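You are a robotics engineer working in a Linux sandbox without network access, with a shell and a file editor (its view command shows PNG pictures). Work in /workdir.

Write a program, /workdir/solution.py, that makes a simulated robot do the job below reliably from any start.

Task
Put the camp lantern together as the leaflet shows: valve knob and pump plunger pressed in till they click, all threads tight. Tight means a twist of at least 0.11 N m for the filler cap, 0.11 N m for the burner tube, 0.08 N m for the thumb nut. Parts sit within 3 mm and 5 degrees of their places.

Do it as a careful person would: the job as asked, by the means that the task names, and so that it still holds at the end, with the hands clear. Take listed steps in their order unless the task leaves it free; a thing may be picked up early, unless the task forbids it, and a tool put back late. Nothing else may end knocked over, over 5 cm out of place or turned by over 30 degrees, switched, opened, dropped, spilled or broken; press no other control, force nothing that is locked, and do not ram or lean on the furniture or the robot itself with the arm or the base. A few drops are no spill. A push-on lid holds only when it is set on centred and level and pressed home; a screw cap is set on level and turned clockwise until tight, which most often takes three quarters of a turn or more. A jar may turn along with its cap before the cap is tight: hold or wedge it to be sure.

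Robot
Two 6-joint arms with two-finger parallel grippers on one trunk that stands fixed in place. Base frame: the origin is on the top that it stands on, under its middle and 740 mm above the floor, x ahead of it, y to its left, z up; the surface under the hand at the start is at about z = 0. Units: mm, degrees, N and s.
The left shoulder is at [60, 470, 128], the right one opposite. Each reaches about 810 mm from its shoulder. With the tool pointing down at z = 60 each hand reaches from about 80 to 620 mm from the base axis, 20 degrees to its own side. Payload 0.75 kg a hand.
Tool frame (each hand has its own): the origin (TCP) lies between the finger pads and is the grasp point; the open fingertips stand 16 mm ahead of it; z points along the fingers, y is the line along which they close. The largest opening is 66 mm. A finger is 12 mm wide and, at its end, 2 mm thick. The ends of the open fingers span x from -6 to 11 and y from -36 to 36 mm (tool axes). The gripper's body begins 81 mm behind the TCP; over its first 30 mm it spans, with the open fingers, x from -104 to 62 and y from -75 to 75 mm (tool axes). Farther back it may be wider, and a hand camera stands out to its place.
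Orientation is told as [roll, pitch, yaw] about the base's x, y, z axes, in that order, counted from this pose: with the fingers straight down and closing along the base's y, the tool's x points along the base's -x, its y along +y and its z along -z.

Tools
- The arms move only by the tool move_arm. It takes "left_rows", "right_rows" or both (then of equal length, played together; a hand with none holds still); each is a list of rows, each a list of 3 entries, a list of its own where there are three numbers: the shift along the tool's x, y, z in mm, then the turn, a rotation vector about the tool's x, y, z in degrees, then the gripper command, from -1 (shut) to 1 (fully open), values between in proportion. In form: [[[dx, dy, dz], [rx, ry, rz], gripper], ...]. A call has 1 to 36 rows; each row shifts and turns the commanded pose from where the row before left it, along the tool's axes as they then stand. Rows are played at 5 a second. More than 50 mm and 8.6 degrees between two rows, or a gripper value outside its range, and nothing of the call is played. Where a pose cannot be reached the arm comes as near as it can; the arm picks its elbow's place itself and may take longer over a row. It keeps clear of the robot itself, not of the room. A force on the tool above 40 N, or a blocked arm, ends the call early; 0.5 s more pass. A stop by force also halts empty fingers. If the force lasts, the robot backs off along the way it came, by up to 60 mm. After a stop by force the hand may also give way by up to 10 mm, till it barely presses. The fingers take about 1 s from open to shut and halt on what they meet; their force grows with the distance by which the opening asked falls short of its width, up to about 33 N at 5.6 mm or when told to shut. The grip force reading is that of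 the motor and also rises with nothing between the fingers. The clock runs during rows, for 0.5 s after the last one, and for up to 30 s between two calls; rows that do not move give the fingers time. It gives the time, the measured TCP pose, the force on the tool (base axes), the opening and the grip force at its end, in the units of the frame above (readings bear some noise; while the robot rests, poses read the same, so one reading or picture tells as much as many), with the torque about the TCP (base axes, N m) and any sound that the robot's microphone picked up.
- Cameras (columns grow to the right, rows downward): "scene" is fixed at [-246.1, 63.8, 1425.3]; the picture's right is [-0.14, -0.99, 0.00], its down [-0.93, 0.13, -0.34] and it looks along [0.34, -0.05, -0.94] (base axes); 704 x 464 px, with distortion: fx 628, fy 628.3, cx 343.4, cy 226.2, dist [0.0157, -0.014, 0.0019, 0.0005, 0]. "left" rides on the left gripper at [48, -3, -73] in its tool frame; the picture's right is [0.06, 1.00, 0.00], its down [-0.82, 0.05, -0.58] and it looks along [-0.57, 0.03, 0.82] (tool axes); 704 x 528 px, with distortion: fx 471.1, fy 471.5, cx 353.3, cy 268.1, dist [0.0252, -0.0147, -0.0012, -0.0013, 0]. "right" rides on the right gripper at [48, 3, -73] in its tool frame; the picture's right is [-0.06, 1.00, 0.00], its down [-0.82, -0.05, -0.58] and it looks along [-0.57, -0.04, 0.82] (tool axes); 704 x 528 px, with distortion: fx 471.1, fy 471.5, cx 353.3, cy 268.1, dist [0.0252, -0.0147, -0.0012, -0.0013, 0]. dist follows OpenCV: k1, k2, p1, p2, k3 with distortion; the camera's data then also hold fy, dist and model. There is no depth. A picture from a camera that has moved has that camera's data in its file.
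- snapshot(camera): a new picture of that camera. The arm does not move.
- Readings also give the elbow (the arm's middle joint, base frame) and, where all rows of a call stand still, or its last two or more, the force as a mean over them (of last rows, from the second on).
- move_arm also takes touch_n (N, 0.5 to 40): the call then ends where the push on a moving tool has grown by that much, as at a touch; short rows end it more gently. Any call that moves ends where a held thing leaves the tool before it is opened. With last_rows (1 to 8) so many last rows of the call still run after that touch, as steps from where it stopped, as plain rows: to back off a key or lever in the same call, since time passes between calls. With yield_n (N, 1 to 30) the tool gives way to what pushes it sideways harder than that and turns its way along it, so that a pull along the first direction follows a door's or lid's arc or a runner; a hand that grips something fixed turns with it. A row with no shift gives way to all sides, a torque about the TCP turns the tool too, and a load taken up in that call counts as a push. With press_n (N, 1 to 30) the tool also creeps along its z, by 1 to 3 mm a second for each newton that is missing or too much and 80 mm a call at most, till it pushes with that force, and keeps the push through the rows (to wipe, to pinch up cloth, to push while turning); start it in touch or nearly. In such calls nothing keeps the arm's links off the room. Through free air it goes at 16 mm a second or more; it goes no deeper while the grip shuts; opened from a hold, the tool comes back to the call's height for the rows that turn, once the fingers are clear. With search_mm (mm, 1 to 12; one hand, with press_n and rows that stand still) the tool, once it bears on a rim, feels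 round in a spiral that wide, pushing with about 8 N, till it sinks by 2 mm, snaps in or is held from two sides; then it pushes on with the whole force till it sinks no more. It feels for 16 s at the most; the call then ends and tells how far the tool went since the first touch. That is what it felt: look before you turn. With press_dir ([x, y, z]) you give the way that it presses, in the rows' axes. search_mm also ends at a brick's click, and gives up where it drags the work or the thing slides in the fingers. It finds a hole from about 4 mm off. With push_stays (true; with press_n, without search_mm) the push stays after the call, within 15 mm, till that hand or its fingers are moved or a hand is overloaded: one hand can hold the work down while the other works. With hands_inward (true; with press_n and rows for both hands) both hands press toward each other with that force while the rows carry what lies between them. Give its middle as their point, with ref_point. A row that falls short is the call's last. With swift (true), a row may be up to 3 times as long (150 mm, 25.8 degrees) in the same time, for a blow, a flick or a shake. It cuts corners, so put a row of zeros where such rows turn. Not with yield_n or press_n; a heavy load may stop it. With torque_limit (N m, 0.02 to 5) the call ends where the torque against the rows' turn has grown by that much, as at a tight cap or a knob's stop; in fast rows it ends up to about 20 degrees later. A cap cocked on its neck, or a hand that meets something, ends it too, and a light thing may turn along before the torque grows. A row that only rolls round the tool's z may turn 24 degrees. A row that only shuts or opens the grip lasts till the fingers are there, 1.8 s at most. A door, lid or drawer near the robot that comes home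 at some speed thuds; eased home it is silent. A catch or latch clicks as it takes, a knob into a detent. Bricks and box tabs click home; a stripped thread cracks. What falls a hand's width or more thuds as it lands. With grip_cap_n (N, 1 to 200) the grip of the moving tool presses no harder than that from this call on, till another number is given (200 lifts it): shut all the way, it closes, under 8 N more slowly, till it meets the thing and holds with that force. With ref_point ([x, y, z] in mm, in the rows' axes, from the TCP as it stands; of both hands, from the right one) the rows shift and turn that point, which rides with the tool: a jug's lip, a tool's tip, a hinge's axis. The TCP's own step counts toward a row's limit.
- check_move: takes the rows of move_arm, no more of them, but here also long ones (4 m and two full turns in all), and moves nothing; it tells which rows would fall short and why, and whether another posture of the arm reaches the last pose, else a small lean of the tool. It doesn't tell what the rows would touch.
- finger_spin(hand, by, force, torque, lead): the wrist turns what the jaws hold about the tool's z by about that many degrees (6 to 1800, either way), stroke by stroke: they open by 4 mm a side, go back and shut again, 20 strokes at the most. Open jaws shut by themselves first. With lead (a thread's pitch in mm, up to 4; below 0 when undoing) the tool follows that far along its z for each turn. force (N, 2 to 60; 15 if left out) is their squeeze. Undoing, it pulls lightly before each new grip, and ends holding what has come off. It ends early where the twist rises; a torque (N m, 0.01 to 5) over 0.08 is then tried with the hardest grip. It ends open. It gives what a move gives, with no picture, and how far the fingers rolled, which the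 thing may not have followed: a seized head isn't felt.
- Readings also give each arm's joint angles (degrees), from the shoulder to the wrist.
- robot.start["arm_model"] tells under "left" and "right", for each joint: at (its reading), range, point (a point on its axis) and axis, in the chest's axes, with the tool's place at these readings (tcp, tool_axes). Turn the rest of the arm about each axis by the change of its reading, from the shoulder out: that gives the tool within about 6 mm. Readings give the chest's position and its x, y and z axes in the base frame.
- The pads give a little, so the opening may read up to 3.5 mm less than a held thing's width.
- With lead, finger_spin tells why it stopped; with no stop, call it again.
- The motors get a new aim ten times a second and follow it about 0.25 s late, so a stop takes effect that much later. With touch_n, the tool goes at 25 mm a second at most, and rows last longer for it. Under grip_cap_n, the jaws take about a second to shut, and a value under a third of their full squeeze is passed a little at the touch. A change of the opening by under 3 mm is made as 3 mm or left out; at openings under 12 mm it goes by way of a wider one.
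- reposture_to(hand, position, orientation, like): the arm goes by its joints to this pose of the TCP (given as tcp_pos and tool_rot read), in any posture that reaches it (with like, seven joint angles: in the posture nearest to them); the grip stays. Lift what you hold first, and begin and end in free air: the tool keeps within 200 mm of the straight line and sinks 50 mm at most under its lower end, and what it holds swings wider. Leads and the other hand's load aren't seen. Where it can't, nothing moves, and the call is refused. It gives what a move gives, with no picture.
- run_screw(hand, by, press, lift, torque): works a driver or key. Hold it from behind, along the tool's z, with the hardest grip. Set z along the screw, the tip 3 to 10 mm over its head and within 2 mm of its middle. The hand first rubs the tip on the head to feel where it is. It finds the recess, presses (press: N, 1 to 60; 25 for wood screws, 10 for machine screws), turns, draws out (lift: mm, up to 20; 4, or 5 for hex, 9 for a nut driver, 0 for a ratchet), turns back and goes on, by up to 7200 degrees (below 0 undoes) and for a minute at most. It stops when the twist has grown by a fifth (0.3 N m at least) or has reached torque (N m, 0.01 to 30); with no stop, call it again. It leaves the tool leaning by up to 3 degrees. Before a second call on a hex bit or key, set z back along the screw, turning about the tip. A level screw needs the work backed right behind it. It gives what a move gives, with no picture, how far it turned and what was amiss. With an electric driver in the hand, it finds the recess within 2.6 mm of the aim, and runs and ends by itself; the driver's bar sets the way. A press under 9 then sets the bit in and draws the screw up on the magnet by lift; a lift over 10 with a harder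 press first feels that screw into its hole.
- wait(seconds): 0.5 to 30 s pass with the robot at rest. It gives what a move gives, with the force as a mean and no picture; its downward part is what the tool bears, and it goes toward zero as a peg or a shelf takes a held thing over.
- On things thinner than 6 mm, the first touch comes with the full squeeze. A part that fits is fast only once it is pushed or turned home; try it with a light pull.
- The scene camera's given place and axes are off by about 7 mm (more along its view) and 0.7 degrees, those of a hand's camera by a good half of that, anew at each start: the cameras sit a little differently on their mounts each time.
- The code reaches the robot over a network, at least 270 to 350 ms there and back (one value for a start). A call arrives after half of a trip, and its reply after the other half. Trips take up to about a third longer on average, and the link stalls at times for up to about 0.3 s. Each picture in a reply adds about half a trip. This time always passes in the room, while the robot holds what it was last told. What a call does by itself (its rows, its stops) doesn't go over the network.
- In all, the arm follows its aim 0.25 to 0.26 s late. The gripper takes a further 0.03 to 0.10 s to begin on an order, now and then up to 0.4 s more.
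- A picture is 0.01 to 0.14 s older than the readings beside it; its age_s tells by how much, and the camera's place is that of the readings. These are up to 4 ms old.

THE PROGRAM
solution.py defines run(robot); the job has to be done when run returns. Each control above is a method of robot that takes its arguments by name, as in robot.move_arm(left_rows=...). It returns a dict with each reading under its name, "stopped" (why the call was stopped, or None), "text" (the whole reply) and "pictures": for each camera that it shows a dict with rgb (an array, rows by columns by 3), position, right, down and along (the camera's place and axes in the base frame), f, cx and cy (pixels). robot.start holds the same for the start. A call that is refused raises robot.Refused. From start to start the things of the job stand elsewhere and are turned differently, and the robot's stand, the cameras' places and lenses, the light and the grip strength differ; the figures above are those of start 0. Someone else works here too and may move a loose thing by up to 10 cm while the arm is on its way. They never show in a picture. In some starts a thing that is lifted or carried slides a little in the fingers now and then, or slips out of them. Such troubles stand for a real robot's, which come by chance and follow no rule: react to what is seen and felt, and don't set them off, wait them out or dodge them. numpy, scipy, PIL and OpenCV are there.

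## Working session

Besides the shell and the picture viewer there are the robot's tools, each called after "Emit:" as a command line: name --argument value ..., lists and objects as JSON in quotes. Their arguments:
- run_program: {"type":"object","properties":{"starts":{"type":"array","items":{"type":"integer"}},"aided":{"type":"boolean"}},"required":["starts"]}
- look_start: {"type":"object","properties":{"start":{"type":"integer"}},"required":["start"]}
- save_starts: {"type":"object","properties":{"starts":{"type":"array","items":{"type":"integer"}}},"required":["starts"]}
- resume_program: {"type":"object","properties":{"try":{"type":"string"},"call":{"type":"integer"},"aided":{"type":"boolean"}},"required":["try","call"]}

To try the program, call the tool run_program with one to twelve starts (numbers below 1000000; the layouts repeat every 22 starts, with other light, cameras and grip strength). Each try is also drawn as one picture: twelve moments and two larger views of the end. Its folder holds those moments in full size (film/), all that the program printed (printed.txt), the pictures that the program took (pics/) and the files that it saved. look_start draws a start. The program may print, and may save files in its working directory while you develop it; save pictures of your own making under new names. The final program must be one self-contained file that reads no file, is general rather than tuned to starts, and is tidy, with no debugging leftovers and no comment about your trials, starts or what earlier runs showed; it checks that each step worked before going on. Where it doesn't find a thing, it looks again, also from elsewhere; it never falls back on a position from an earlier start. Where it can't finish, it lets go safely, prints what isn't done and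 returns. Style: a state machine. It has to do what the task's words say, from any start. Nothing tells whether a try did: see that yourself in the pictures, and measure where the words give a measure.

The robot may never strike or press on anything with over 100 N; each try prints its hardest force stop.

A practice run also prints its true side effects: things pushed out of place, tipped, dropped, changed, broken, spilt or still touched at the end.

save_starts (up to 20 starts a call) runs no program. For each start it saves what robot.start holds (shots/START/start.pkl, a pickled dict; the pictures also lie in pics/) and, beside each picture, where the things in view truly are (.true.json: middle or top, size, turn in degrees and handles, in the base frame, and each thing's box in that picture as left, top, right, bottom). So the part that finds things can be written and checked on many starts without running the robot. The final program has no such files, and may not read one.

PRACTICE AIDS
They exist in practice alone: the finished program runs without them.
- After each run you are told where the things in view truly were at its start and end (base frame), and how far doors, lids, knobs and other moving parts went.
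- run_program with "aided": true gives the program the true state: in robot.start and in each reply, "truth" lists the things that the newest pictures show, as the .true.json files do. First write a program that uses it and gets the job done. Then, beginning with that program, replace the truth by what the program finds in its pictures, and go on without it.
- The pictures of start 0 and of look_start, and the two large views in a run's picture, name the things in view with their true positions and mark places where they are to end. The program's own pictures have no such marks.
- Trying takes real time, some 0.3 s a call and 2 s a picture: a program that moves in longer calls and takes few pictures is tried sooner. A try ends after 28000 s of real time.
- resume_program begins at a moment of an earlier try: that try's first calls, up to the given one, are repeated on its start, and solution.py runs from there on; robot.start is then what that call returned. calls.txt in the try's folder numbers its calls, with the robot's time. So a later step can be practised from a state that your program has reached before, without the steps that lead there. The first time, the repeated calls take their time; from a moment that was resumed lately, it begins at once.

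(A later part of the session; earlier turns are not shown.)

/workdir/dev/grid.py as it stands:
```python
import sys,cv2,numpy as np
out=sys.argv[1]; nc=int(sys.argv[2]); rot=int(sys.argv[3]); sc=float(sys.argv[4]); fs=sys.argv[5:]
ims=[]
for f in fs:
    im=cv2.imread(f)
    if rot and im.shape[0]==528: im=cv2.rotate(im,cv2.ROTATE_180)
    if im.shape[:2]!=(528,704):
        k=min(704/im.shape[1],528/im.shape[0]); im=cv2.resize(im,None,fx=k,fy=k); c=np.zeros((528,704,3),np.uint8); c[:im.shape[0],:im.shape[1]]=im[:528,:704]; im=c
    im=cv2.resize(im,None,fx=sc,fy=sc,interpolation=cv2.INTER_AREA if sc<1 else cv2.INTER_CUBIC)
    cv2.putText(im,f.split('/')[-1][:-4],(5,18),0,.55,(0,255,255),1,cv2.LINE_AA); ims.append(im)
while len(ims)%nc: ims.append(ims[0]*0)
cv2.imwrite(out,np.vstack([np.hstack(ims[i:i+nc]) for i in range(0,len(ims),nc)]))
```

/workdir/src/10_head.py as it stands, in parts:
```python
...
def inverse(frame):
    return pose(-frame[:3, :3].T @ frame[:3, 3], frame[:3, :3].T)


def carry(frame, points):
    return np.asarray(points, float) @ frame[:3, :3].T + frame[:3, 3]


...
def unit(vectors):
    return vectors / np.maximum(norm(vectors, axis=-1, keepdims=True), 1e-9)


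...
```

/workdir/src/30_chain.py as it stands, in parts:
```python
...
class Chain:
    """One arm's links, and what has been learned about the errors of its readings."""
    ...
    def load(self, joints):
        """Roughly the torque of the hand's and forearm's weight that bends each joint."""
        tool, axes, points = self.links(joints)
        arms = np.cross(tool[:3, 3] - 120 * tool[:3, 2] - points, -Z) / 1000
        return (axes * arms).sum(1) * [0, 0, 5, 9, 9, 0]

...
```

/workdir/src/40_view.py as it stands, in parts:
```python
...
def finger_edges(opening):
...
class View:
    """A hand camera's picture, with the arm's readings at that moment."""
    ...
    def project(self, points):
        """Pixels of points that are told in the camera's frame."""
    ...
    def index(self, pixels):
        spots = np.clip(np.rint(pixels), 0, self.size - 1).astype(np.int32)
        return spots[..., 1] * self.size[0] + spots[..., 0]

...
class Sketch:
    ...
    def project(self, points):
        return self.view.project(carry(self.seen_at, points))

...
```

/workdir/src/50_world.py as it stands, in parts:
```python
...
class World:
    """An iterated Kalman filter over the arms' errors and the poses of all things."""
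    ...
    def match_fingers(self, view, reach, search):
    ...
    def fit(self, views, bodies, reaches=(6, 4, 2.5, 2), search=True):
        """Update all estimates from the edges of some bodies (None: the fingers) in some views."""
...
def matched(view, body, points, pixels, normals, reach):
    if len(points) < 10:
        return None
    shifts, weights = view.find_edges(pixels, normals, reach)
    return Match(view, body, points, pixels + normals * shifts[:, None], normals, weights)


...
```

```bash
cd /workdir; cat src/40_view.py src/50_world.py; cat dev/tools.py dev/t1.py dev/build.sh
```

```text
# --------------------------------------------------------------------- pictures

def finger_corners(opening, sign):
    """One finger's outline as its camera sees it, from the far root round the tip to the near root."""
    corners = np.array([(-24.2, 6.6, -50), (-0.7, 0, 14.83), (9.2, 0, 14.83), (9.2, 1.77, 14.83),
                        (21.3, 28.2, -45)])
    return (corners + Y * (opening / 2 - 0.08)) * [1, sign, 1]


def finger_edges(opening):
    points, directions = [], []
    for sign in (-1, 1):
        far_root, far_tip, near_tip, outer_tip, near_root = finger_corners(opening, sign)
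        for start, end, shares in ((far_tip, far_root, np.linspace(0.04, 0.65, 40)),
                                   (far_tip, near_tip, np.linspace(0.15, 0.85, 14)),
                                   (outer_tip, near_root, np.linspace(0.04, 0.45, 30))):
            points.append(start + shares[:, None] * (end - start))
            directions.append(np.tile(unit(end - start), (len(shares), 1)))
    return np.vstack(points), np.vstack(directions)


def ramp(values, low, high):
    return np.clip((values - low) / (high - low), 0, 1)


class View:
    """A hand camera's picture, with the arm's readings at that moment."""

    def __init__(self, picture, chain, opening, others=None):
        self.chain, self.opening = chain, opening
        self.joints = {**(others or {}),
                       chain: chain.solve(camera_pose(picture) @ inverse(chain.given_mount))}
        self.focal = np.array([picture["f"], picture.get("fy", picture["f"])])
        self.centre = np.array([picture["cx"], picture["cy"]])
        self.lens = picture.get("dist", np.zeros(5))
        self.image = cv2.GaussianBlur(picture["rgb"].astype(np.float32), (0, 0), 0.8)
        self.size = np.array(self.image.shape[1::-1])
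        self.slip = np.zeros(6)
        self.mask_fingers()
        self.grain = self.edge_field()
        self.colours = self.colour_maps()

    def project(self, points):
        """Pixels of points that are told in the camera's frame."""
        depth = np.maximum(points[..., 2], 1)
        x, y = points[..., 0] / depth, points[..., 1] / depth
        k1, k2, p1, p2 = self.lens[:4]
        r2 = np.minimum(x * x + y * y, 1.5)
        scale = 1 + k1 * r2 + k2 * r2 * r2
        return np.stack([x * scale + 2 * p1 * x * y + p2 * (r2 + 2 * x * x),
                         y * scale + 2 * p2 * x * y + p1 * (r2 + 2 * y * y)], -1) * self.focal + self.centre

    def mask_fingers(self):
        self.free = np.zeros(self.image.shape[:2], np.uint8)
        self.free[4:-4, 4:-4] = 1
        for sign in (-1, 1):
            outline = self.project(carry(inverse(self.chain.mount), finger_corners(self.opening, sign)))
            ends = [outline[i] + 1500 * unit(outline[i] - outline[j]) for i, j in ((4, 3), (0, 1))]
            outline = np.vstack([outline, ends]).round().astype(np.int32)
            cv2.fillPoly(self.free, [outline], 0)
            cv2.polylines(self.free, [outline], True, 0, 9)

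    def index(self, pixels):
        spots = np.clip(np.rint(pixels), 0, self.size - 1).astype(np.int32)
        return spots[..., 1] * self.size[0] + spots[..., 0]

    def shows(self, pixels):
        return self.free.ravel()[self.index(pixels)] > 0

    def edge_field(self):
        """Edge direction at twice its angle, as a complex number that nears 1 on a clear edge."""
        level = cv2.blur(self.image.mean(2), (5, 5))[..., None] + 20
        gx, gy = (cv2.Sobel(self.image, cv2.CV_32F, dx, 1 - dx) / (8 * level) for dx in (1, 0))
        xx, xy, yy = (cv2.GaussianBlur((a * b).mean(2), (0, 0), 1.0)
                      for a, b in ((gx, gx), (gx, gy), (gy, gy)))
        floor = 0.008 ** 2 + 3 * np.median(xx + yy)
        return ((xx - yy + 2j * xy) / (xx + yy + floor)).astype(np.complex64).ravel()

    def colour_maps(self):
        """For each colour letter, how well each pixel agrees with it, from 0 to 1."""
        logs = np.log(cv2.GaussianBlur(self.image, (0, 0), 1.0) + 8)
        warm, cool, light = logs[..., 0] - logs[..., 1], logs[..., 2] - logs[..., 1], logs[..., 1]
        grey = (abs(warm - 0.02) < 0.12) & (abs(cool + 0.08) < 0.16) & (light > np.log(95))
        if grey.mean() > 0.03:
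            warm, cool = warm - np.median(warm[grey]), cool - np.median(cool[grey])
        else:
            warm, cool = warm - 0.02, cool + 0.08
        plain = ramp(np.hypot(warm, cool), 0.25, 0.14)
        maps = {
            "G": ramp(warm, -0.06, -0.16) * ramp(cool, 0.06, -0.02),
            "L": ramp(cool, 0.1, 0.22) * ramp(warm, 0.0, -0.08) * ramp(warm, -0.65, -0.5),
            "B": ramp(cool, -0.25, -0.45) * ramp(warm, 0.6, 0.45) * ramp(warm, -0.2, -0.08),
            "R": ramp(warm, 0.45, 0.7),
            "S": plain * ramp(light, np.log(45), np.log(70)),
            "D": ramp(light, np.log(100), np.log(70)) * ramp(np.hypot(warm, cool), 0.3, 0.15),
            "O": ramp(warm, 0.02, 0.09) * ramp(cool, -0.06, -0.14) * ramp(cool, -0.6, -0.45),
            "T": ramp(warm, 0.08, 0.2) * ramp(warm, 0.8, 0.6) * ramp(cool, -0.45, -0.3),
        }
        return {letter: (255 * agreement).astype(np.uint8).ravel() for letter, agreement in maps.items()}

    def find_edges(self, pixels, normals, reach):
        """How far along each normal the likeliest edge lies, and how much it counts."""
        steps = np.arange(-reach - 1, reach + 1.01, 0.5)
        line = pixels[:, None] + normals[:, None] * steps[:, None]
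        across = normals[:, None, ::-1] * [-1, 1]
        values = sum(cv2.remap(self.image, (line + side * across).astype(np.float32), None,
                               cv2.INTER_LINEAR, borderMode=cv2.BORDER_REPLICATE)
                     for side in (-1.5, 0, 1.5)) / 3
        slope = norm(values[:, 2:] - values[:, :-2], axis=2) / np.sqrt(3)
        contrast = slope[:, 1:-1] / (values[:, 2:-2].mean(2) + 20)
        peaks = (slope[:, 1:-1] >= slope[:, :-2]) & (slope[:, 1:-1] > slope[:, 2:])
        merit = peaks * np.minimum(contrast, 0.12) * np.exp(-1.4 * (steps[2:-2] / reach) ** 2)
        rows, best = np.arange(len(pixels)), merit.argmax(1)
        a, b, c = (slope[rows, best + k] for k in range(3))
        shifts = steps[best + 2] + np.clip(0.25 * (a - c) / np.minimum(a - 2 * b + c, -1e-6), -0.5, 0.5)
        return shifts, peaks[rows, best] * ramp(contrast[rows, best], 0.01, 0.04)


class Sketch:
    """What a shape at some pose should look like in a view: edge points and coloured spots."""

    def __init__(self, view, shape, seen_at, screens=(), spacing=5.0):
        self.view, self.seen_at = view, seen_at
        eye = inverse(seen_at)[:3, 3]
        points, directions = shape.edges(eye, spacing * norm(eye - shape.middle) / view.focal[0])
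        keep = self.unscreened(points, screens)
        self.points, directions = points[keep], directions[keep]
        self.pixels = self.project(self.points)
        self.normals = unit(self.project(self.points + 0.1 * directions) - self.pixels)[:, ::-1] * [-1, 1]
        front = (unit(eye - shape.skin) * shape.normals).sum(1) > 0.3
        spots = np.flatnonzero(front & (shape.colours != "-"))
        spots = np.concatenate([[]] + [thinned(spots[shape.colours[spots] == letter], 25)
                                       for letter in sorted(set(shape.colours[spots]))]).astype(int)
        spots = spots[~shape.hides(eye, shape.skin[spots]) & self.unscreened(shape.skin[spots], screens)]
        self.spots, self.letters = shape.skin[spots], shape.colours[spots]

    def project(self, points):
        return self.view.project(carry(self.seen_at, points))

    def unscreened(self, points, screens):
        points = carry(self.seen_at, points)
        keep = points[:, 2] > 30
        for shape, seen_at in screens:
            back = inverse(seen_at)
            keep &= ~shape.hides(back[:3, 3], carry(back, points))
        return keep

    def judge(self, move=None, most=150):
        """Agreement with the picture and the share in sight, for each of some moves.

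        move maps points of the shape to their pixels under each move.
        """
        view = self.view
        move = move or (lambda points: self.project(points)[None])
        some = thinned(np.arange(len(self.points)), most)
        at = view.index(move(self.points[some]))
        free = view.free.ravel()[at]
        count = free.sum(1, dtype=np.float32)
        wanted = ((self.normals[some] @ [1, -1j]) ** 2).astype(np.complex64)
        score = ((view.grain[at] * free) @ wanted).real / (count + 3)
        total, weight = 0.7 * 0.1, 0.1
        for letter in set(self.letters):
            at = view.index(move(self.spots[self.letters == letter]))
            free = view.free.ravel()[at]
            spots = free.sum(1, dtype=np.float32)
            total = total + (view.colours[letter][at] * free).sum(1) / 255 / (spots + 2)
            weight = weight + spots / (spots + 2)
        return score * np.minimum(total / weight / 0.7, 1), count / max(len(some), 1)

    def best_shift(self, reach):
        """The shift in the picture, up to reach pixels, at which the sketch agrees best."""
        best = np.zeros(2)
        for step, span in ((max(1.0, reach / 20), reach), (1.0, max(1.0, reach / 20))):
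            shifts = best + grid(span, step)
            score, share = self.judge(lambda points: self.project(points) + shifts[:, None])
            merit = score * ramp(share, 0, 0.8 * share[len(share) // 2] + 1e-6)
            best = shifts[(merit * (1 - 0.15 * (norm(shifts, axis=1) / reach) ** 2)).argmax()]
        return best


def thinned(items, most):
    return items[np.linspace(0, len(items) - 1, most).astype(int)] if len(items) > most else items


def grid(reach, step):
    line = np.arange(-int(reach / step), int(reach / step) + 1) * step
    return np.stack(np.meshgrid(line, line), -1).reshape(-1, 2)


# ------------------------------------------------------------------ world model

class Body:
    """A thing whose pose is estimated: on the table, in a hand (a Chain) or on another Body."""

    def __init__(self, name, slot):
        self.name, self.shape, self.slot = name, SHAPES[name], slot
        self.parent = self.local = None

    @property
    def known(self):
        return self.local is not None


class World:
    """An iterated Kalman filter over the arms' errors and the poses of all things."""

    SLIP = np.array([0.25, 0.25, 0.25, 0.04, 0.04, 0.04])   # a camera's error in one view

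    def __init__(self, chains):
        self.slots = {chain: slice(16 * i, 16 * i + 16) for i, chain in enumerate(chains)}
        first = 16 * len(chains)
        self.bodies = {name: Body(name, slice(first + 6 * i, first + 6 * i + 6))
                       for i, name in enumerate(SHAPES)}
        self.size = first + 6 * len(SHAPES)
        self.cov = np.diag(np.r_[np.tile(Chain.DOUBT, len(chains)), np.ones(6 * len(SHAPES))] ** 2)
        self.joints = {}

    def __getitem__(self, name):
        return self.bodies[name]

    def known(self):
        return [body for body in self.bodies.values() if body.known]

    def where(self, thing, joints=None):
        """The pose in the base frame of a body or of a chain's tool."""
        if thing is None:
            return np.eye(4)
        if isinstance(thing, Chain):
            return thing.tool((joints or self.joints)[thing])
        return self.where(thing.parent, joints) @ thing.local

    def middle(self, body):
        return carry(self.where(body), body.shape.middle)

    def slopes(self, thing, joints):
        """How a thing moves, in the base frame, with each unknown."""
        if isinstance(thing, Body):
            out = self.slopes(thing.parent, joints)
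            out[:, thing.slot] = adjoint(self.where(thing, joints) @ pose(thing.shape.middle))
            return out
        out = np.zeros((6, self.size))
        if thing is not None:
            out[:, self.slots[thing]] = thing.tool_slopes(joints[thing])
        return out

    def put(self, body, frame, doubt, parent=None):
        """Start a body anew at a pose in the base frame; doubt is told along the base's axes."""
        body.parent, body.local = parent, inverse(self.where(parent)) @ frame
        self.cov[body.slot, :] = self.cov[:, body.slot] = 0
        self.loosen(body, doubt)

    def loosen(self, body, doubt):
        back = adjoint(pose(rot=self.where(body)[:3, :3].T))
        self.cov[body.slot, body.slot] += back @ np.diag(np.square(doubt) + 1e-6) @ back.T

    def drift(self, chain):
        self.cov[self.slots[chain], self.slots[chain]] += np.diag(Chain.DRIFT ** 2)

    def save(self):
        return ({chain: chain.errors for chain in self.slots},
                {body: (body.parent, body.local) for body in self.bodies.values()}, self.cov.copy())

    def restore(self, saved, change=None):
        errors, places, cov = saved
        change = np.zeros(self.size) if change is None else change
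        for chain, slot in self.slots.items():
            chain.errors = errors[chain] + change[slot]
        for body, (body.parent, body.local) in places.items():
            if body.known:
                middle = body.shape.middle
                body.local = body.local @ pose(middle) @ motion(change[body.slot]) @ pose(-middle)
        self.cov = cov.copy()

    def camera(self, view):
        return self.where(view.chain, view.joints) @ view.chain.mount @ motion(view.slip)

    def seen_at(self, view, body):
        return inverse(self.camera(view)) @ self.where(body, view.joints)

    def seen_slopes(self, view, body):
        """How a body, or with None the fingers, moves in a view's frame with each unknown."""
        out = np.zeros((6, self.size))
        if body is not None:
            apart = self.slopes(body, view.joints) - self.slopes(view.chain, view.joints)
            out = adjoint(inverse(self.camera(view))) @ apart
        first = self.slots[view.chain].start
        out[:, first:first + 6] -= np.eye(6)
        return out

    def screens(self, view, shape, seen_at, but=None):
        """The known things that may hide part of a shape in a view."""
        target, found = carry(seen_at, shape.middle), []
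        for body in self.known():
            if body is but or body.shape.clear or body.shape.height < 10:
                continue
            other = self.seen_at(view, body)
            middle = carry(other, body.shape.middle)
            sizes = [np.arcsin(min(1, s.bound / norm(at))) / RAD
                     for s, at in ((shape, target), (body.shape, middle))]
            if angle_between(target, middle) < sum(sizes):
                found.append((body.shape, other))
        return found

    def sketch(self, view, body):
        """The body as it should look in a view, or None where too little of it is in sight."""
        seen_at = self.seen_at(view, body)
        if not in_front(view, body.shape, seen_at):
            return None
        sketch = Sketch(view, body.shape, seen_at, self.screens(view, body.shape, seen_at, body))
        sketch.share = view.shows(sketch.pixels).sum() / len(Sketch(view, body.shape, seen_at).pixels)
        return sketch if view.shows(sketch.pixels).sum() >= 15 and sketch.share > 0.15 else None

    def score(self, views, body):
        """How well the views bear out a body's pose, and how much of it they show in all."""
        sketches = [sketch for sketch in (self.sketch(view, body) for view in views) if sketch]
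        seen = sum(sketch.share for sketch in sketches)
        return sum(sketch.judge()[0][0] * sketch.share for sketch in sketches) / (seen + 1e-6), seen

    def pixel_doubt(self, view, body):
        middle = carry(self.seen_at(view, body), body.shape.middle)
        moves = pixel_slopes(view, np.tile(middle, (2, 1)), np.eye(2)) @ self.seen_slopes(view, body)
        return np.sqrt(np.linalg.eigvalsh(moves @ self.cov @ moves.T)[-1])

    def match_body(self, view, body, reach, search):
        sketch = self.sketch(view, body)
        if sketch is None:
            return None
        shift = 0
        if search:
            shift = sketch.best_shift(min(3 * self.pixel_doubt(view, body) + 3, 80))
        keep = view.shows(sketch.pixels + shift)
        return matched(view, body, sketch.points[keep], (sketch.pixels + shift)[keep],
                       sketch.normals[keep], reach)

    def match_fingers(self, view, reach, search):
        points, directions = finger_edges(view.opening)
        back = inverse(view.chain.mount)
        pixels = view.project(carry(back, points))
        normals = unit(view.project(carry(back, points + 0.1 * directions)) - pixels)[:, ::-1] * [-1, 1]
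        if search:
            shifts = grid(72, 2)[:, None]
            light = np.log(view.image.mean(2) + 20).ravel()
            outward = 4 * normals * np.sign((normals * unit(view.project(carry(back, 60 * Z)) - pixels)).sum(1))[:, None]
            steps = light[view.index(pixels + shifts + outward)] - light[view.index(pixels + shifts - outward)]
            pixels = pixels + shifts[np.minimum(steps, 0.5).sum(1).argmax()]
        keep = ((pixels > 4) & (pixels < view.size - 5)).all(1)
        return matched(view, None, points[keep], pixels[keep], normals[keep], reach)

    def fit(self, views, bodies, reaches=(6, 4, 2.5, 2), search=True):
        """Update all estimates from the edges of some bodies (None: the fingers) in some views."""
        saved = self.save()
        prior = np.diag(np.r_[np.zeros(self.size), np.tile(self.SLIP ** -2, len(views))])
        prior[:self.size, :self.size] = np.linalg.inv(self.cov)
        change = np.r_[np.zeros(self.size), np.concatenate([view.slip for view in views])]
        information = prior
        for reach in reaches:
            matches = [self.match_body(view, body, reach, search) if body else
                       self.match_fingers(view, reach, search) for view in views for body in bodies]
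            for softness in ((30, 8, 3, 1.5) if search else (2, 1)):
                information, pull = prior.copy(), prior @ change
                for match in filter(None, matches):
                    slopes = np.zeros((6, len(change)))
                    slopes[:, :self.size] = self.seen_slopes(match.view, match.body)
                    if match.body and match.body.parent is not match.view.chain:
                        first = self.size + 6 * views.index(match.view)
                        slopes[:, first:first + 6] = -np.eye(6)
                    seen_at = (self.seen_at(match.view, match.body) if match.body else
                               inverse(match.view.chain.mount))
                    weight, force = match.equations(seen_at, softness * max(0.6, reach / 4))
                    information += slopes.T @ weight @ slopes
                    pull += slopes.T @ force
                change = change - np.linalg.solve(information, pull)
                self.restore(saved, change)
                for view, slip in zip(views, change[self.size:].reshape(-1, 6)):
                    view.slip = slip
            search = False
        cov = np.linalg.inv(information)[:self.size, :self.size]
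        self.cov = (cov + cov.T) / 2


@dataclass
class Match:
    """Points of a body's edges and the picture's edges that they belong to."""
    view: View
    body: Body
    points: np.ndarray
    targets: np.ndarray
    normals: np.ndarray
    weights: np.ndarray

    def equations(self, seen_at, softness):
        points = carry(seen_at, self.points)
        misses = ((self.view.project(points) - self.targets) * self.normals).sum(1)
        weights = self.weights / (1 + (misses / softness) ** 2) ** 2
        weights *= 3 * min(1, 60 / len(points))     # neighbours err together
        slopes = pixel_slopes(self.view, points, self.normals)
        return slopes.T @ (slopes * weights[:, None]), slopes.T @ (weights * misses)


def matched(view, body, points, pixels, normals, reach):
    if len(points) < 10:
        return None
    shifts, weights = view.find_edges(pixels, normals, reach)
    return Match(view, body, points, pixels + normals * shifts[:, None], normals, weights)


def pixel_slopes(view, points, normals):
    """How far pixels move along their normals with a small motion told in the camera's frame."""
    along = np.c_[normals, -(normals * points[:, :2]).sum(1) / points[:, 2]] * view.focal[0] / points[:, 2:]
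    return np.c_[along, np.cross(points, along) * RAD]


def in_front(view, shape, seen_at, extra=0.0):
    middle = carry(seen_at, shape.middle)
    margin = (shape.bound + extra) * view.focal[0] / max(middle[2], 1)
    return middle[2] > 30 and (abs(view.project(middle) - view.size / 2) < view.size / 2 + margin).all()


import sys,json,glob,pickle,time; sys.path.insert(0,'/workdir/dev')
from sol import *
np.set_printoptions(precision=2,suppress=True,linewidth=200)
TN={'lantern tank':'tank','green parts board':'green board','blue parts board':'blue board'}
def truth_of(start):
    T={}
    for c in ['scene','left','right']:
        for t in json.load(open(f'/workdir/shots/{start%22}/pics/000_{c}.true.json'))['things']: T[TN.get(t['name'],t['name'])]=t
    return T
def tpose(n,t,az=0):
    sh=SHAPES[n]; c=np.array(t['centre'],float); yaw=t['yaw']+(90 if 'board' in n else 0)
    if 'board' in n: return pose([c[0],c[1],0])@turn(Z*yaw)
    if not t.get('tilt'): return pose([c[0],c[1],t['foot_top_z'][0]])@turn(Z*yaw)
    return pose(c)@turn(Z*az)@turn(Y*t['tilt'])@pose(-sh.middle)
def loadpic(f):
    d=json.load(open(f[:-3]+'json')); d['rgb']=cv2.imread(f)[:,:,::-1].copy(); return d
def overlay(w,v,bodies=None,scale=1,rot=True):
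    im=cv2.resize((255*(v.image.clip(0,255)/255)**.75).astype(np.uint8)[:,:,::-1],None,fx=scale,fy=scale,interpolation=cv2.INTER_CUBIC).copy()
    P=[v.project(carry(inverse(v.chain.mount),finger_edges(v.opening)[0]))]
    for b in bodies or w.known():
        s=w.sketch(v,b)
        if s: P.append(s.pixels[v.shows(s.pixels)])
    for x in np.vstack(P):
        x=(x+.5)*scale-.5
        if abs(x).max()<3000: cv2.circle(im,(int(x[0]*8+.5),int(x[1]*8+.5)),6,(255,0,255),-1,cv2.LINE_AA,3)
    return cv2.rotate(im,cv2.ROTATE_180) if rot else im
def sheet(ims,nc,f='/workdir/dev/a.png',sc=1):
    ims=[cv2.resize(i,None,fx=sc,fy=sc,interpolation=cv2.INTER_AREA) for i in ims]
    while len(ims)%nc: ims.append(ims[0]*0)
    cv2.imwrite(f,np.vstack([np.hstack(ims[i:i+nc]) for i in range(0,len(ims),nc)]))
from tools import *
import kin
OUT={}
for st in (5,15,0):
    S=pickle.load(open(f'shots/{st}/start.pkl','rb')); T=truth_of(st)
    ch={s:Chain(S,s) for s in('left','right')}; w=World(list(ch.values()))
    V={}
    for s,c in ch.items():
        t0=time.time(); V[s]=[View(loadpic(f),c,66.) for f in sorted(glob.glob(f'runs/007_start{st}/pics/*_{s}.png'))[1:]]; t1=time.time()
        w.fit(V[s][:5],[None],(10,8,5,3,2)); print(st,s,'view %.2fs'%((t1-t0)/len(V[s])),'fingers',c.errors[:6],np.sqrt(np.diag(w.cov))[w.slots[c]][:6])
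        for v in V[s]: v.mask_fingers()
    for n,t in T.items():
        if n in SHAPES and not t.get('tilt'): w.put(w[n],tpose(n,t),[.4,.4,.05,.02,.02,.5])
    g=w.where(w['green board']); w.put(w['plunger stand'],g@pose([65,0,6]),[1,1,.05,.02,.02,.5])
    for s,c in ch.items():
        t0=time.time()
        for v in V[s][:6]: w.fit([v],w.known())
        print('   6 views',c.errors,'%.1fs'%(time.time()-t0))
    ok=w.save()
    for s,c in ch.items():
        for v in V[s][6:]: w.fit([v],w.known(),(3,2),False)
        print('   all    ',c.errors,'slip',np.std([v.slip for v in V[s]],0))
    print('   ',{b.name[-6:]:round(float(w.score(V['left']+V['right'],b)[0]),2) for b in w.known()})
    pickle.dump((w.save()[0][ch['left']],w.save()[0][ch['right']],{b.name:b.local for b in w.known()},{s:[v.slip for v in V[s]] for s in V}),open(f'dev/w{st}.pkl','wb'))
    if st==15: sheet([overlay(w,v) for v in (V['right'][7],V['right'][12],V['left'][-7],V['left'][-3])],2)
    del V
#!/bin/bash
cd /workdir; cat src/*.py > dev/sol.py
```

View /workdir/start0/pics/000_scene.png

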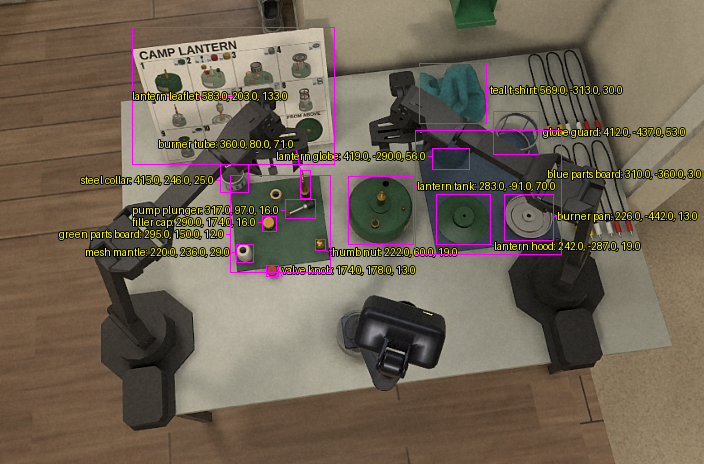

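```bash
cd /workdir; cat dev/e5.py | head -80; cat dev/base.py; python3 -c "
import json
d=json.load(open('shots/0/pics/000_scene.true.json'))
for t in d['things']: print(t)
"
```

```text
import sys; sys.path.insert(0,'/workdir/dev')
from kin import *
def run(robot):
    rng=np.random.default_rng(2)
    A={s:Arm(robot,s) for s in('left','right')}
    def Z(g=1.): return [[0,0,0],[0,0,0],g]
    def sync(a):
        a.cp,a.cR=np.round(a.p)+[0,0,10],rpy2R(np.round(R2rpy(a.R)))
        a.r=robot.reposture_to(hand=a.side,position=a.cp.tolist(),orientation=R2rpy(a.cR).tolist())
    def go(a,p,R,rest=0,g=1.,tag='',step=40):
        a.play(a.rows(p,R,g,p0=a.cp,R0_=a.cR,step=step)+[Z(g)]*rest); a.cp=np.array(p,float); a.cR=R
        if 'reach' in a.r['text'] or a.r['stopped']: print(a.side,p,[l for l in a.r['text'].split('\n') if 'reach' in l],a.r['stopped']); sync(a)
        LOG.append(dict(side=a.side,read=a.r,cmd=(a.cp,a.cR),tag=tag,rest=rest))
    L,R=A['left'],A['right']; sync(L); sync(R)
    def snap(s,tag): LOG.append(dict(side=s,read=LOG[-1]['read'],pic=robot.snapshot(camera=s)['pictures'][s],tag=tag))
    go(L,[130,250,150],rpy2R([0,20,-90]))
    go(R,[250,-330,300],rpy2R([0,0,0]))
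    for g in(1,.4,-.2,-.7,-1):
        go(L,L.cp,L.cR,8,g); snap('left','finger')
    go(L,[280,260,250],rpy2R([0,0,0]))
    go(R,[130,-250,150],rpy2R([0,20,90]))
    for g in(1,.4,-.2,-.7,-1):
        go(R,R.cp,R.cR,8,g); snap('right','finger')
    go(R,[250,-160,260],rpy2R([0,0,0]))
    go(L,[280,130,260],rpy2R([0,-55,-95]),2)
    for yaw in(0,45,90,130):
        go(R,[250,-160,240],rpy2R([0,0,yaw]),3); snap('left','other')
    go(L,[280,260,250],rpy2R([0,0,0]))
    for P in([200,-90,200],[200,-90,290],[180,-60,60]):
        Rr=rpy2R([0,0,70]); P=np.array(P,float); go(R,[P[0],P[1],250],Rr); go(R,P,Rr)
        for i in range(70):
            d=rng.normal(0,[.6,1.5,3,6][i%4],3); p=P+np.clip(R.cp-P+d,-12,12)
            go(R,p,Rr,int(rng.integers(0,3)),tag='small')
        for i in range(6):
            go(R,P+[*rng.normal(0,20,2),40],Rr,tag='up')
            for z in(30,20,12,6,0): go(R,P+[0,0,z],Rr,tag='down',step=5 if i%2 else 40)
        go(R,[P[0],P[1],250],Rr)
    save()
import numpy as np, cv2, pickle, os, time
from scipy.spatial.transform import Rotation as Rot
np.set_printoptions(precision=2,suppress=True,linewidth=200)
R0=np.diag([-1.,1,-1])
def rpy2R(r): return Rot.from_euler('xyz',r,degrees=True).as_matrix()@R0
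def R2rpy(R): return Rot.from_matrix(R@R0).as_euler('xyz',degrees=True)
def rv2R(v): return Rot.from_rotvec(v,degrees=True).as_matrix()
def R2rv(R): return Rot.from_matrix(R).as_rotvec(degrees=True)
LOG=[]
class Arm:
    def __init__(s,robot,side):
        s.robot=robot; s.side=side; s.r=robot.start; s.g=1.0
        s.cp,s.cR=s.p.copy(),s.R.copy()
    @property
    def p(s): return np.array(s.r[s.side+'_tcp_pos'],float)
    @property
    def R(s): return rpy2R(s.r[s.side+'_tool_rot'])
    def rows(s,p,R,g,step=40,ang=8,p0=None,R0_=None):
        p0=s.p if p0 is None else p0; Ra=s.R if R0_ is None else R0_
        rv=R2rv(Ra.T@R); d=np.array(p,float)-p0
        n=max(1,int(np.ceil(max(np.linalg.norm(d)/step,np.linalg.norm(rv)/ang))))
        out=[]
        for i in range(n):
            out.append([(Ra.T@d/n).tolist(),(rv/n).tolist(),g]); Ra=Ra@rv2R(rv/n)
        return out
    def play(s,rows,**k):
        s.r=s.robot.move_arm(**{s.side+'_rows':rows},**k); return s.r
    def goto(s,p,rpy,g=None,**k):
        if g is not None: s.g=g
        R=rpy2R(rpy) if np.ndim(rpy)==1 else rpy
        s.play(s.rows(p,R,s.g),**k)
        print(s.side,'goto',np.array(p),R2rpy(R),'->',s.p,R2rpy(s.R),s.r['stopped'],s.r[s.side+'_contact_force'],s.r[s.side+'_joint angles'],'t',s.r['clock'],list(s.r.get('pictures',{})))
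        return s.r
    def snap(s,cam=None):
        r=s.robot.snapshot(camera=cam or s.side); LOG.append(r); return r
def save():
    pickle.dump(LOG,open('log.pkl','wb'))
{'name': 'lantern tank', 'centre': [283.0, -91.0, 70.0], 'size': [150.0, 150.0, 140.0], 'yaw': -22.0, 'tilt': 0, 'foot_top_z': [0.0, 140.0], 'box': [348, 176, 413, 244]}
{'name': 'steel collar', 'centre': [415.0, 246.0, 25.0], 'size': [56.0, 56.0, 42.0], 'yaw': 58.0, 'tilt': 8, 'foot_top_z': [-2.0, 51.0], 'box': [220, 164, 248, 192]}
{'name': 'burner pan', 'centre': [226.0, -442.0, 13.0], 'size': [112.0, 112.0, 14.0], 'yaw': 50.0, 'tilt': 0, 'foot_top_z': [6.0, 20.0], 'box': [504, 194, 553, 240]}
{'name': 'mesh mantle', 'centre': [220.0, 236.0, 29.0], 'size': [34.0, 34.0, 45.0], 'yaw': 71.0, 'tilt': 0, 'foot_top_z': [6.0, 51.0], 'box': [236, 244, 253, 262]}
{'name': 'lantern globe', 'centre': [419.0, -290.0, 56.0], 'size': [88.0, 88.0, 100.0], 'yaw': 6.0, 'tilt': 0, 'foot_top_z': [6.0, 106.0], 'box': [432, 148, 469, 169]}
{'name': 'globe guard', 'centre': [412.0, -437.0, 53.0], 'size': [102.0, 102.0, 94.0], 'yaw': -169.0, 'tilt': 0, 'foot_top_z': [6.0, 100.0], 'box': [493, 111, 539, 154]}
{'name': 'lantern hood', 'centre': [242.0, -287.0, 19.0], 'size': [128.0, 128.0, 25.0], 'yaw': -90.0, 'tilt': 0, 'foot_top_z': [6.0, 31.0], 'box': [436, 194, 490, 244]}
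{'name': 'filler cap', 'centre': [290.0, 174.0, 16.0], 'size': [30.0, 30.0, 19.0], 'yaw': 61.0, 'tilt': 0, 'foot_top_z': [6.0, 25.0], 'box': [262, 216, 276, 231]}
{'name': 'valve knob', 'centre': [174.0, 178.0, 13.0], 'size': [26.0, 26.0, 20.0], 'yaw': 166.0, 'tilt': 17, 'foot_top_z': [-1.0, 27.0], 'box': [266, 265, 278, 276]}
{'name': 'pump plunger', 'centre': [317.0, 97.0, 16.0], 'size': [22.0, 22.0, 75.0], 'yaw': 107.0, 'tilt': 86, 'foot_top_z': [2.0, 29.0], 'box': [285, 199, 315, 218]}
{'name': 'burner tube', 'centre': [360.0, 80.0, 71.0], 'size': [24.0, 24.0, 130.0], 'yaw': -90.0, 'tilt': 0, 'foot_top_z': [6.0, 136.0], 'box': [300, 170, 310, 198]}
{'name': 'thumb nut', 'centre': [222.0, 60.0, 19.0], 'size': [24.0, 24.0, 25.0], 'yaw': 82.0, 'tilt': 0, 'foot_top_z': [6.0, 31.0], 'box': [315, 239, 325, 250]}
{'name': 'green parts board', 'centre': [295.0, 150.0, 12.0], 'size': [220.0, 220.0, 24.0], 'yaw': -90.0, 'tilt': 0, 'foot_top_z': [0.0, 24.0], 'box': [230, 175, 330, 272]}
{'name': 'lantern leaflet', 'centre': [583.0, 203.0, 133.0], 'size': [420.0, 193.0, 265.0], 'yaw': -90.0, 'tilt': 0, 'foot_top_z': [0.0, 265.0], 'box': [132, 27, 334, 164]}
{'name': 'blue parts board', 'centre': [310.0, -360.0, 3.0], 'size': [300.0, 290.0, 6.0], 'yaw': -90.0, 'tilt': 0, 'foot_top_z': [0.0, 6.0], 'box': [415, 130, 561, 254]}
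{'name': 'teal t-shirt', 'centre': [569.0, -313.0, 30.0], 'corners': [[657.0, -258.0, 14.0], [487.0, -249.0, 1.0], [490.0, -374.0, 11.0], [628.0, -385.0, 3.0]], 'top_z': 99.0, 'own_corners': [[577.0, -351.0, 4.0], [522.0, -338.0, 1.0], [565.0, -250.0, 1.0], [635.0, -375.0, 1.0]], 'lies_open': 0.2, 'neck': [611.0, -315.0, 3.0], 'box': [419, 63, 486, 123]}
```

```bash
cd /workdir; python3 dev/grid.py dev/a.png 3 1 0.6 shots/5/pics/000_right.png shots/15/pics/000_right.png shots/0/pics/000_left.png shots/7/pics/000_right.png shots/9/pics/000_left.png shots/21/pics/000_left.png; ls shots/5/pics runs/007_start5 | head -30
```

```text
runs/007_start5:
calls.txt
film
film.png
pics
printed.txt
solution.py

shots/5/pics:
000_left.json
000_left.png
000_left.true.json
000_right.json
000_right.png
000_right.true.json
000_scene.json
000_scene.png
000_scene.true.json
```

View /workdir/dev/a.png

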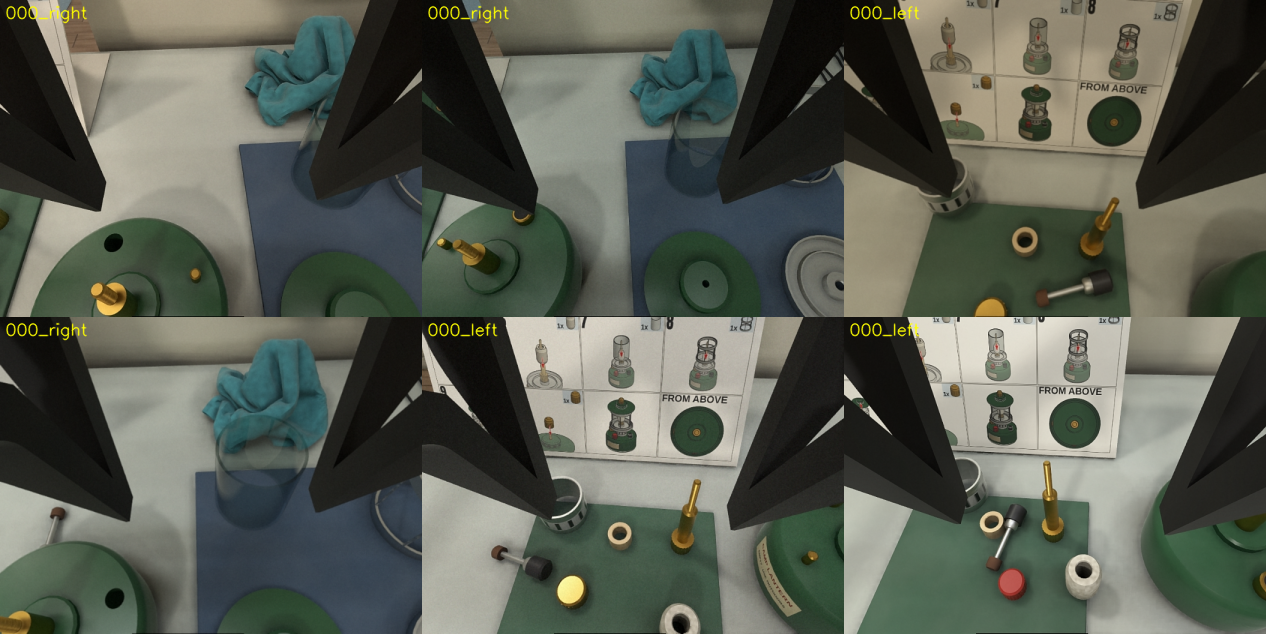

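```bash
cd /workdir; python3 - <<'E'
import re
s=open('src/50_world.py').read()
a=s.index('    def match_fingers'); b=s.index('    def fit(')
s=s[:a]+'''    def match_fingers(self, view, reach):
        points, pixels, normals = view.finger_outline()
        keep = ((pixels > 4) & (pixels < view.size - 5)).all(1)
        return matched(view, None, points[keep], pixels[keep], normals[keep], reach)

    def find_fingers(self, views):
        """Learn where a camera sits on its hand from the dark outline of the fingers."""
        view, chain = views[0], views[0].chain
        light = np.log(np.max([each.image.mean(2) for each in views], axis=0) + 20).ravel()
        for span, step, gap in ((14, 1.4, 7), (1.5, 0.3, 2.5)):
            points, _, normals = view.finger_outline()
            shifts = np.array(list(itertools.product(np.arange(-span, span + 0.01, step), repeat=3)))
            pixels = view.project(carry(inverse(chain.mount), points[::2]) - shifts[:, None])
            outside, inside = (light[view.index(pixels + sign * gap * normals[::2])] for sign in (1, -1))
            best = np.minimum(outside - inside, 0.6).sum(1).argmax()
            chain.errors = chain.errors + np.r_[shifts[best], np.zeros(13)]
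        self.fit(views, [None], (5, 3, 2, 2), search=False)
        for view in views:
            view.mask_fingers()

'''+s[b:]
s=s.replace("self.match_fingers(view, reach, search)","self.match_fingers(view, reach)")
open('src/50_world.py','w').write(s)
s=open('src/40_view.py').read()
s=s.replace('''    def mask_fingers(self):''','''    def finger_outline(self):
        """Points on the fingers' outlines, their pixels and the outward normals there."""
        points, directions = finger_edges(self.opening)
        back = inverse(self.chain.mount)
        pixels = self.project(carry(back, points))
        normals = unit(self.project(carry(back, points + 0.1 * directions)) - pixels)[:, ::-1] * [-1, 1]
        return points, pixels, normals * -np.sign(points[:, 1:2])

    def mask_fingers(self):''')
s=s.replace('''        for start, end, shares in ((far_tip, far_root, np.linspace(0.04, 0.65, 40)),''','''        for start, end, shares in ((far_root, far_tip, np.linspace(0.35, 0.96, 40)),''')
open('src/40_view.py','w').write(s)
E
dev/build.sh; cat > dev/t2.py <<'E'
from tools import *
ims=[]
for st in range(24):
    S=pickle.load(open(f'shots/{st}/start.pkl','rb'))
    ch={s:Chain(S,s) for s in('left','right')}; w=World(list(ch.values()))
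    for s,c in ch.items():
        v=View(S['pictures'][s],c,66.)
        if st==0:
            p,px,n=v.finger_outline(); print((n*unit(v.project(carry(inverse(c.mount),60*Z))-px)).sum(1)[::14])
        t0=time.time(); w.find_fingers([v])
        m=w.match_fingers(v,3); r=((v.project(carry(inverse(c.mount),m.points))-m.targets)*m.normals).sum(1)
        print(st,s[0],c.errors[:6],'%.2f %.2f %.1fs'%(np.median(abs(r)),np.mean((abs(r)<1)*m.weights),time.time()-t0),end=' | ' if s=='left' else '\n')
E
python3 dev/t2.py
```

```text
[ 0.31  0.41  0.53  0.98 -0.08 -0.06  0.31  0.4   0.52  0.98 -0.07 -0.05]
0 l [-4.21 -2.41 -4.59 -0.28  0.62 -0.02] 0.06 0.99 0.1s | [ 0.31  0.4   0.52  0.98 -0.07 -0.05  0.31  0.41  0.54  0.98 -0.07 -0.05]
0 r [-0.37  0.6  -2.67 -0.44  0.16  0.12] 0.06 0.99 0.1s
1 l [-0.36 -2.65  5.82 -0.15  0.21  0.28] 0.06 1.00 0.1s | 1 r [-3.55 -1.09  4.61 -0.4  -0.73  0.07] 0.07 0.99 0.1s
2 l [-1.04  1.01 -1.61  0.07  0.42  0.59] 0.08 0.99 0.1s | 2 r [ 3.21 -0.59  2.68 -0.41 -0.25  0.3 ] 0.06 1.00 0.1s
3 l [ 0.89 -1.7   1.06  0.33  0.37 -0.29] 0.06 1.00 0.1s | 3 r [-1.44  3.78 -3.51 -0.13  0.07  0.12] 0.08 1.00 0.1s
4 l [ 0.13  4.44  3.31 -0.09  0.46 -0.01] 0.10 0.99 0.1s | 4 r [-1.01 -0.7  -5.86 -0.52 -0.18 -0.1 ] 0.05 1.00 0.1s
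5 l [ 1.    1.13 -2.4  -0.31  0.47 -0.03] 0.05 0.99 0.1s | 5 r [ 0.24 -3.35  8.29  0.21  0.14 -0.1 ] 0.07 1.00 0.1s
6 l [ 0.32  0.18  2.   -0.09  0.15  0.34] 0.08 1.00 0.1s | 6 r [ 3.36 -2.93  0.07 -0.12 -0.41  0.21] 0.08 1.00 0.1s
7 l [2.58 4.48 4.2  0.12 0.05 0.04] 0.07 1.00 0.1s | 7 r [ 5.19 -4.23 -6.1  -0.24 -0.04 -0.24] 0.05 1.00 0.1s
8 l [ -2.59   0.79 -10.62   0.06   0.55  -0.11] 0.07 0.97 0.1s | 8 r [-0.87 -0.32 -8.26 -0.27 -0.34  0.15] 0.07 1.00 0.1s
9 l [  2.52   0.49 -10.15  -0.25   0.64   0.01] 0.07 0.98 0.1s | 9 r [ 1.25  5.25  5.19 -0.14 -0.28 -0.31] 0.08 0.99 0.1s
10 l [ 0.4  -2.22  1.04 -0.3   0.59  0.16] 0.07 1.00 0.1s | 10 r [-1.42  2.56 -0.55 -0.53  0.04 -0.13] 0.07 0.99 0.1s
11 l [0.95 0.49 1.63 0.05 0.83 0.02] 0.08 0.99 0.1s | 11 r [ 2.9  -3.33  3.49 -0.42 -0.15  0.3 ] 0.06 1.00 0.1s
12 l [-1.66  1.26 -3.62 -0.36  0.39  0.02] 0.09 0.99 0.1s | 12 r [ 1.3  -4.32 -3.04 -0.63 -0.33  0.12] 0.12 0.96 0.1s
13 l [-2.93 -3.61  8.31 -0.12  0.58  0.1 ] 0.08 1.00 0.1s | 13 r [-1.38 -2.91 -4.33  0.18 -0.21 -0.12] 0.07 1.00 0.1s
14 l [ 1.56  2.99  5.69 -0.02  0.37 -0.17] 0.09 0.94 0.1s | 14 r [-4.53  0.31 -3.52  0.17 -0.31  0.1 ] 0.09 0.98 0.1s
15 l [-3.81  2.93  0.96 -0.16  0.39 -0.13] 0.08 0.95 0.1s | 15 r [-0.39 -0.88 -4.73 -0.36 -0.29 -0.09] 0.06 0.97 0.1s
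16 l [ 0.79  0.81 -4.05 -0.1   0.22  0.7 ] 0.08 0.96 0.1s | 16 r [-0.53  2.06 -4.81 -0.17 -0.42 -0.14] 0.07 0.99 0.1s
17 l [-0.04  0.32  5.25 -0.26  0.65 -0.13] 0.08 1.00 0.1s | 17 r [ 1.92  0.99 -2.28 -0.   -0.37  0.07] 0.06 1.00 0.1s
18 l [-0.97 -1.02  5.42  0.02 -0.11 -0.29] 0.07 0.99 0.1s | 18 r [ 1.8   1.58 12.41  0.05  0.35 -0.1 ] 0.11 1.00 0.1s
19 l [-2.35  1.94 -3.92 -0.2   0.28  0.3 ] 0.07 0.99 0.1s | 19 r [-1.92  0.24  5.08 -0.13  0.59  0.23] 0.08 1.00 0.1s
20 l [-1.97 -3.94 -2.29 -0.29  0.75  0.13] 0.07 1.00 0.1s | 20 r [-4.45  3.37 -2.65 -0.    0.07 -0.03] 0.07 0.99 0.1s
21 l [ 2.01 -1.76  1.87 -0.43  0.38  0.34] 0.07 0.99 0.1s | 21 r [-0.87 -2.05  1.09 -0.35 -0.18  0.16] 0.06 1.00 0.1s
22 l [-2.34 -0.37 -5.3   0.09  0.25 -0.16] 0.06 0.99 0.1s | 22 r [-2.16 -2.46  3.09 -0.27 -0.44 -0.23] 0.06 1.00 0.1s
23 l [-1.61 -0.07 -7.03 -0.49  0.13 -0.22] 0.06 0.96 0.1s | 23 r [-2.52 -0.19 -4.84 -0.5  -0.23  0.05] 0.05 1.00 0.1s
```

```bash
cd /workdir; sed -i 's/w.fit(V\[s\]\[:5\],\[None\],(10,8,5,3,2))/w.find_fingers(V[s][:5])/' dev/t1.py; python3 dev/t1.py
```

```text
5 left view 0.09s fingers [ 0.87  1.12 -2.41 -0.31  0.53 -0.04] [0.11 0.09 0.03 0.06 0.06 0.01]
5 right view 0.08s fingers [ 0.29 -3.36  8.28  0.21  0.12 -0.09] [0.08 0.07 0.03 0.05 0.05 0.01]
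   6 views [ 1.3   1.18 -2.41 -0.28  0.3  -0.06 -0.72  0.51 -0.77  2.3  -2.03 -1.94 -9.21  3.24  0.8   0.  ] 2.7s
   6 views [ 0.19 -3.28  8.27  0.27  0.18 -0.09  0.17  0.05 -0.08 -0.67 -0.99  0.38 -3.42  0.8  -1.35 -0.08] 2.3s
   all     [ 1.52  1.25 -2.42 -0.23  0.18 -0.07 -0.71  0.35 -0.51  2.3  -2.14 -1.85 -9.18  2.84  0.53 -0.07] slip [0.14 0.26 0.22 0.03 0.02 0.03]
   all     [ 0.08 -3.21  8.26  0.32  0.25 -0.1   0.21 -0.05  0.1  -0.65 -1.1   0.47 -3.81  0.43 -1.35 -0.16] slip [0.22 0.22 0.27 0.04 0.03 0.02]
    {'tank': 0.63, 'er cap': 0.78, 'er pan': 0.75, 'r tube': 0.72, 'mantle': 0.8, ' globe': 0.51, ' guard': 0.66, 'n hood': 0.73, 'mb nut': 0.65, ' stand': 0.8, ' board': 0.84}
15 left view 0.07s fingers [-3.75  2.81  0.98 -0.22  0.36 -0.11] [0.09 0.08 0.03 0.06 0.05 0.01]
15 right view 0.08s fingers [-0.36 -0.94 -4.72 -0.4  -0.31 -0.09] [0.11 0.09 0.03 0.06 0.06 0.02]
   6 views [-3.75  2.94  0.98 -0.14  0.36 -0.1   0.14  0.31  0.16 -0.5   2.18 -4.49  8.49  0.67  1.78 -0.05] 2.9s
   6 views [-0.9  -0.82 -4.74 -0.33 -0.01 -0.07 -0.07  0.06  0.    0.54  0.37 -0.2   1.28 -1.2  -0.88 -0.12] 2.5s
   all     [-3.57  2.9   0.96 -0.16  0.26 -0.11  0.21  0.16  0.55 -0.55  2.04 -4.34  8.84  0.84  1.17 -0.17] slip [0.19 0.24 0.2  0.03 0.03 0.03]
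   all     [-0.91 -0.77 -4.73 -0.29 -0.01 -0.08 -0.1   0.06  0.02  0.61  0.35 -0.23  1.31 -1.41 -0.65 -0.11] slip [0.18 0.16 0.24 0.04 0.04 0.02]
    {'tank': 0.63, 'e knob': 0.82, 'er cap': 0.74, 'collar': 0.75, 'er pan': 0.72, 'r tube': 0.72, ' globe': 0.47, ' guard': 0.58, 'n hood': 0.7, 'mb nut': 0.67, ' stand': 0.8, ' board': 0.84}
0 left view 0.07s fingers [-4.31 -2.42 -4.58 -0.29  0.67 -0.05] [0.12 0.1  0.04 0.06 0.06 0.02]
0 right view 0.07s fingers [-0.3   0.57 -2.68 -0.46  0.13  0.15] [0.1  0.09 0.03 0.06 0.06 0.01]
   6 views [-4.01 -2.5  -4.61 -0.34  0.5  -0.06 -1.01  0.54 -0.81  3.53 -0.69 -1.12 -6.6   6.23 -0.69 -0.19] 2.2s
   6 views [-0.2   0.75 -2.69 -0.34  0.08  0.14  0.66 -0.    0.16 -3.08  1.22  0.85  5.65  5.63 -0.97 -0.09] 1.8s
   all     [-3.71 -2.4  -4.69 -0.29  0.33 -0.07 -1.08  0.26 -0.58  3.55 -0.84 -1.1  -6.24  5.31 -1.04 -0.17] slip [0.19 0.25 0.25 0.04 0.04 0.03]
   all     [-0.3   0.69 -2.65 -0.38  0.13  0.14  0.92  0.22  0.22 -3.09  1.12  1.11  4.78  3.74 -0.68 -0.14] slip [0.3  0.21 0.23 0.05 0.04 0.05]
    {'tank': 0.66, 'er cap': 0.8, 'er pan': 0.74, 'r tube': 0.71, 'mantle': 0.78, ' globe': 0.55, ' guard': 0.64, 'n hood': 0.78, 'mb nut': 0.67, ' stand': 0.83, ' board': 0.83}
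```

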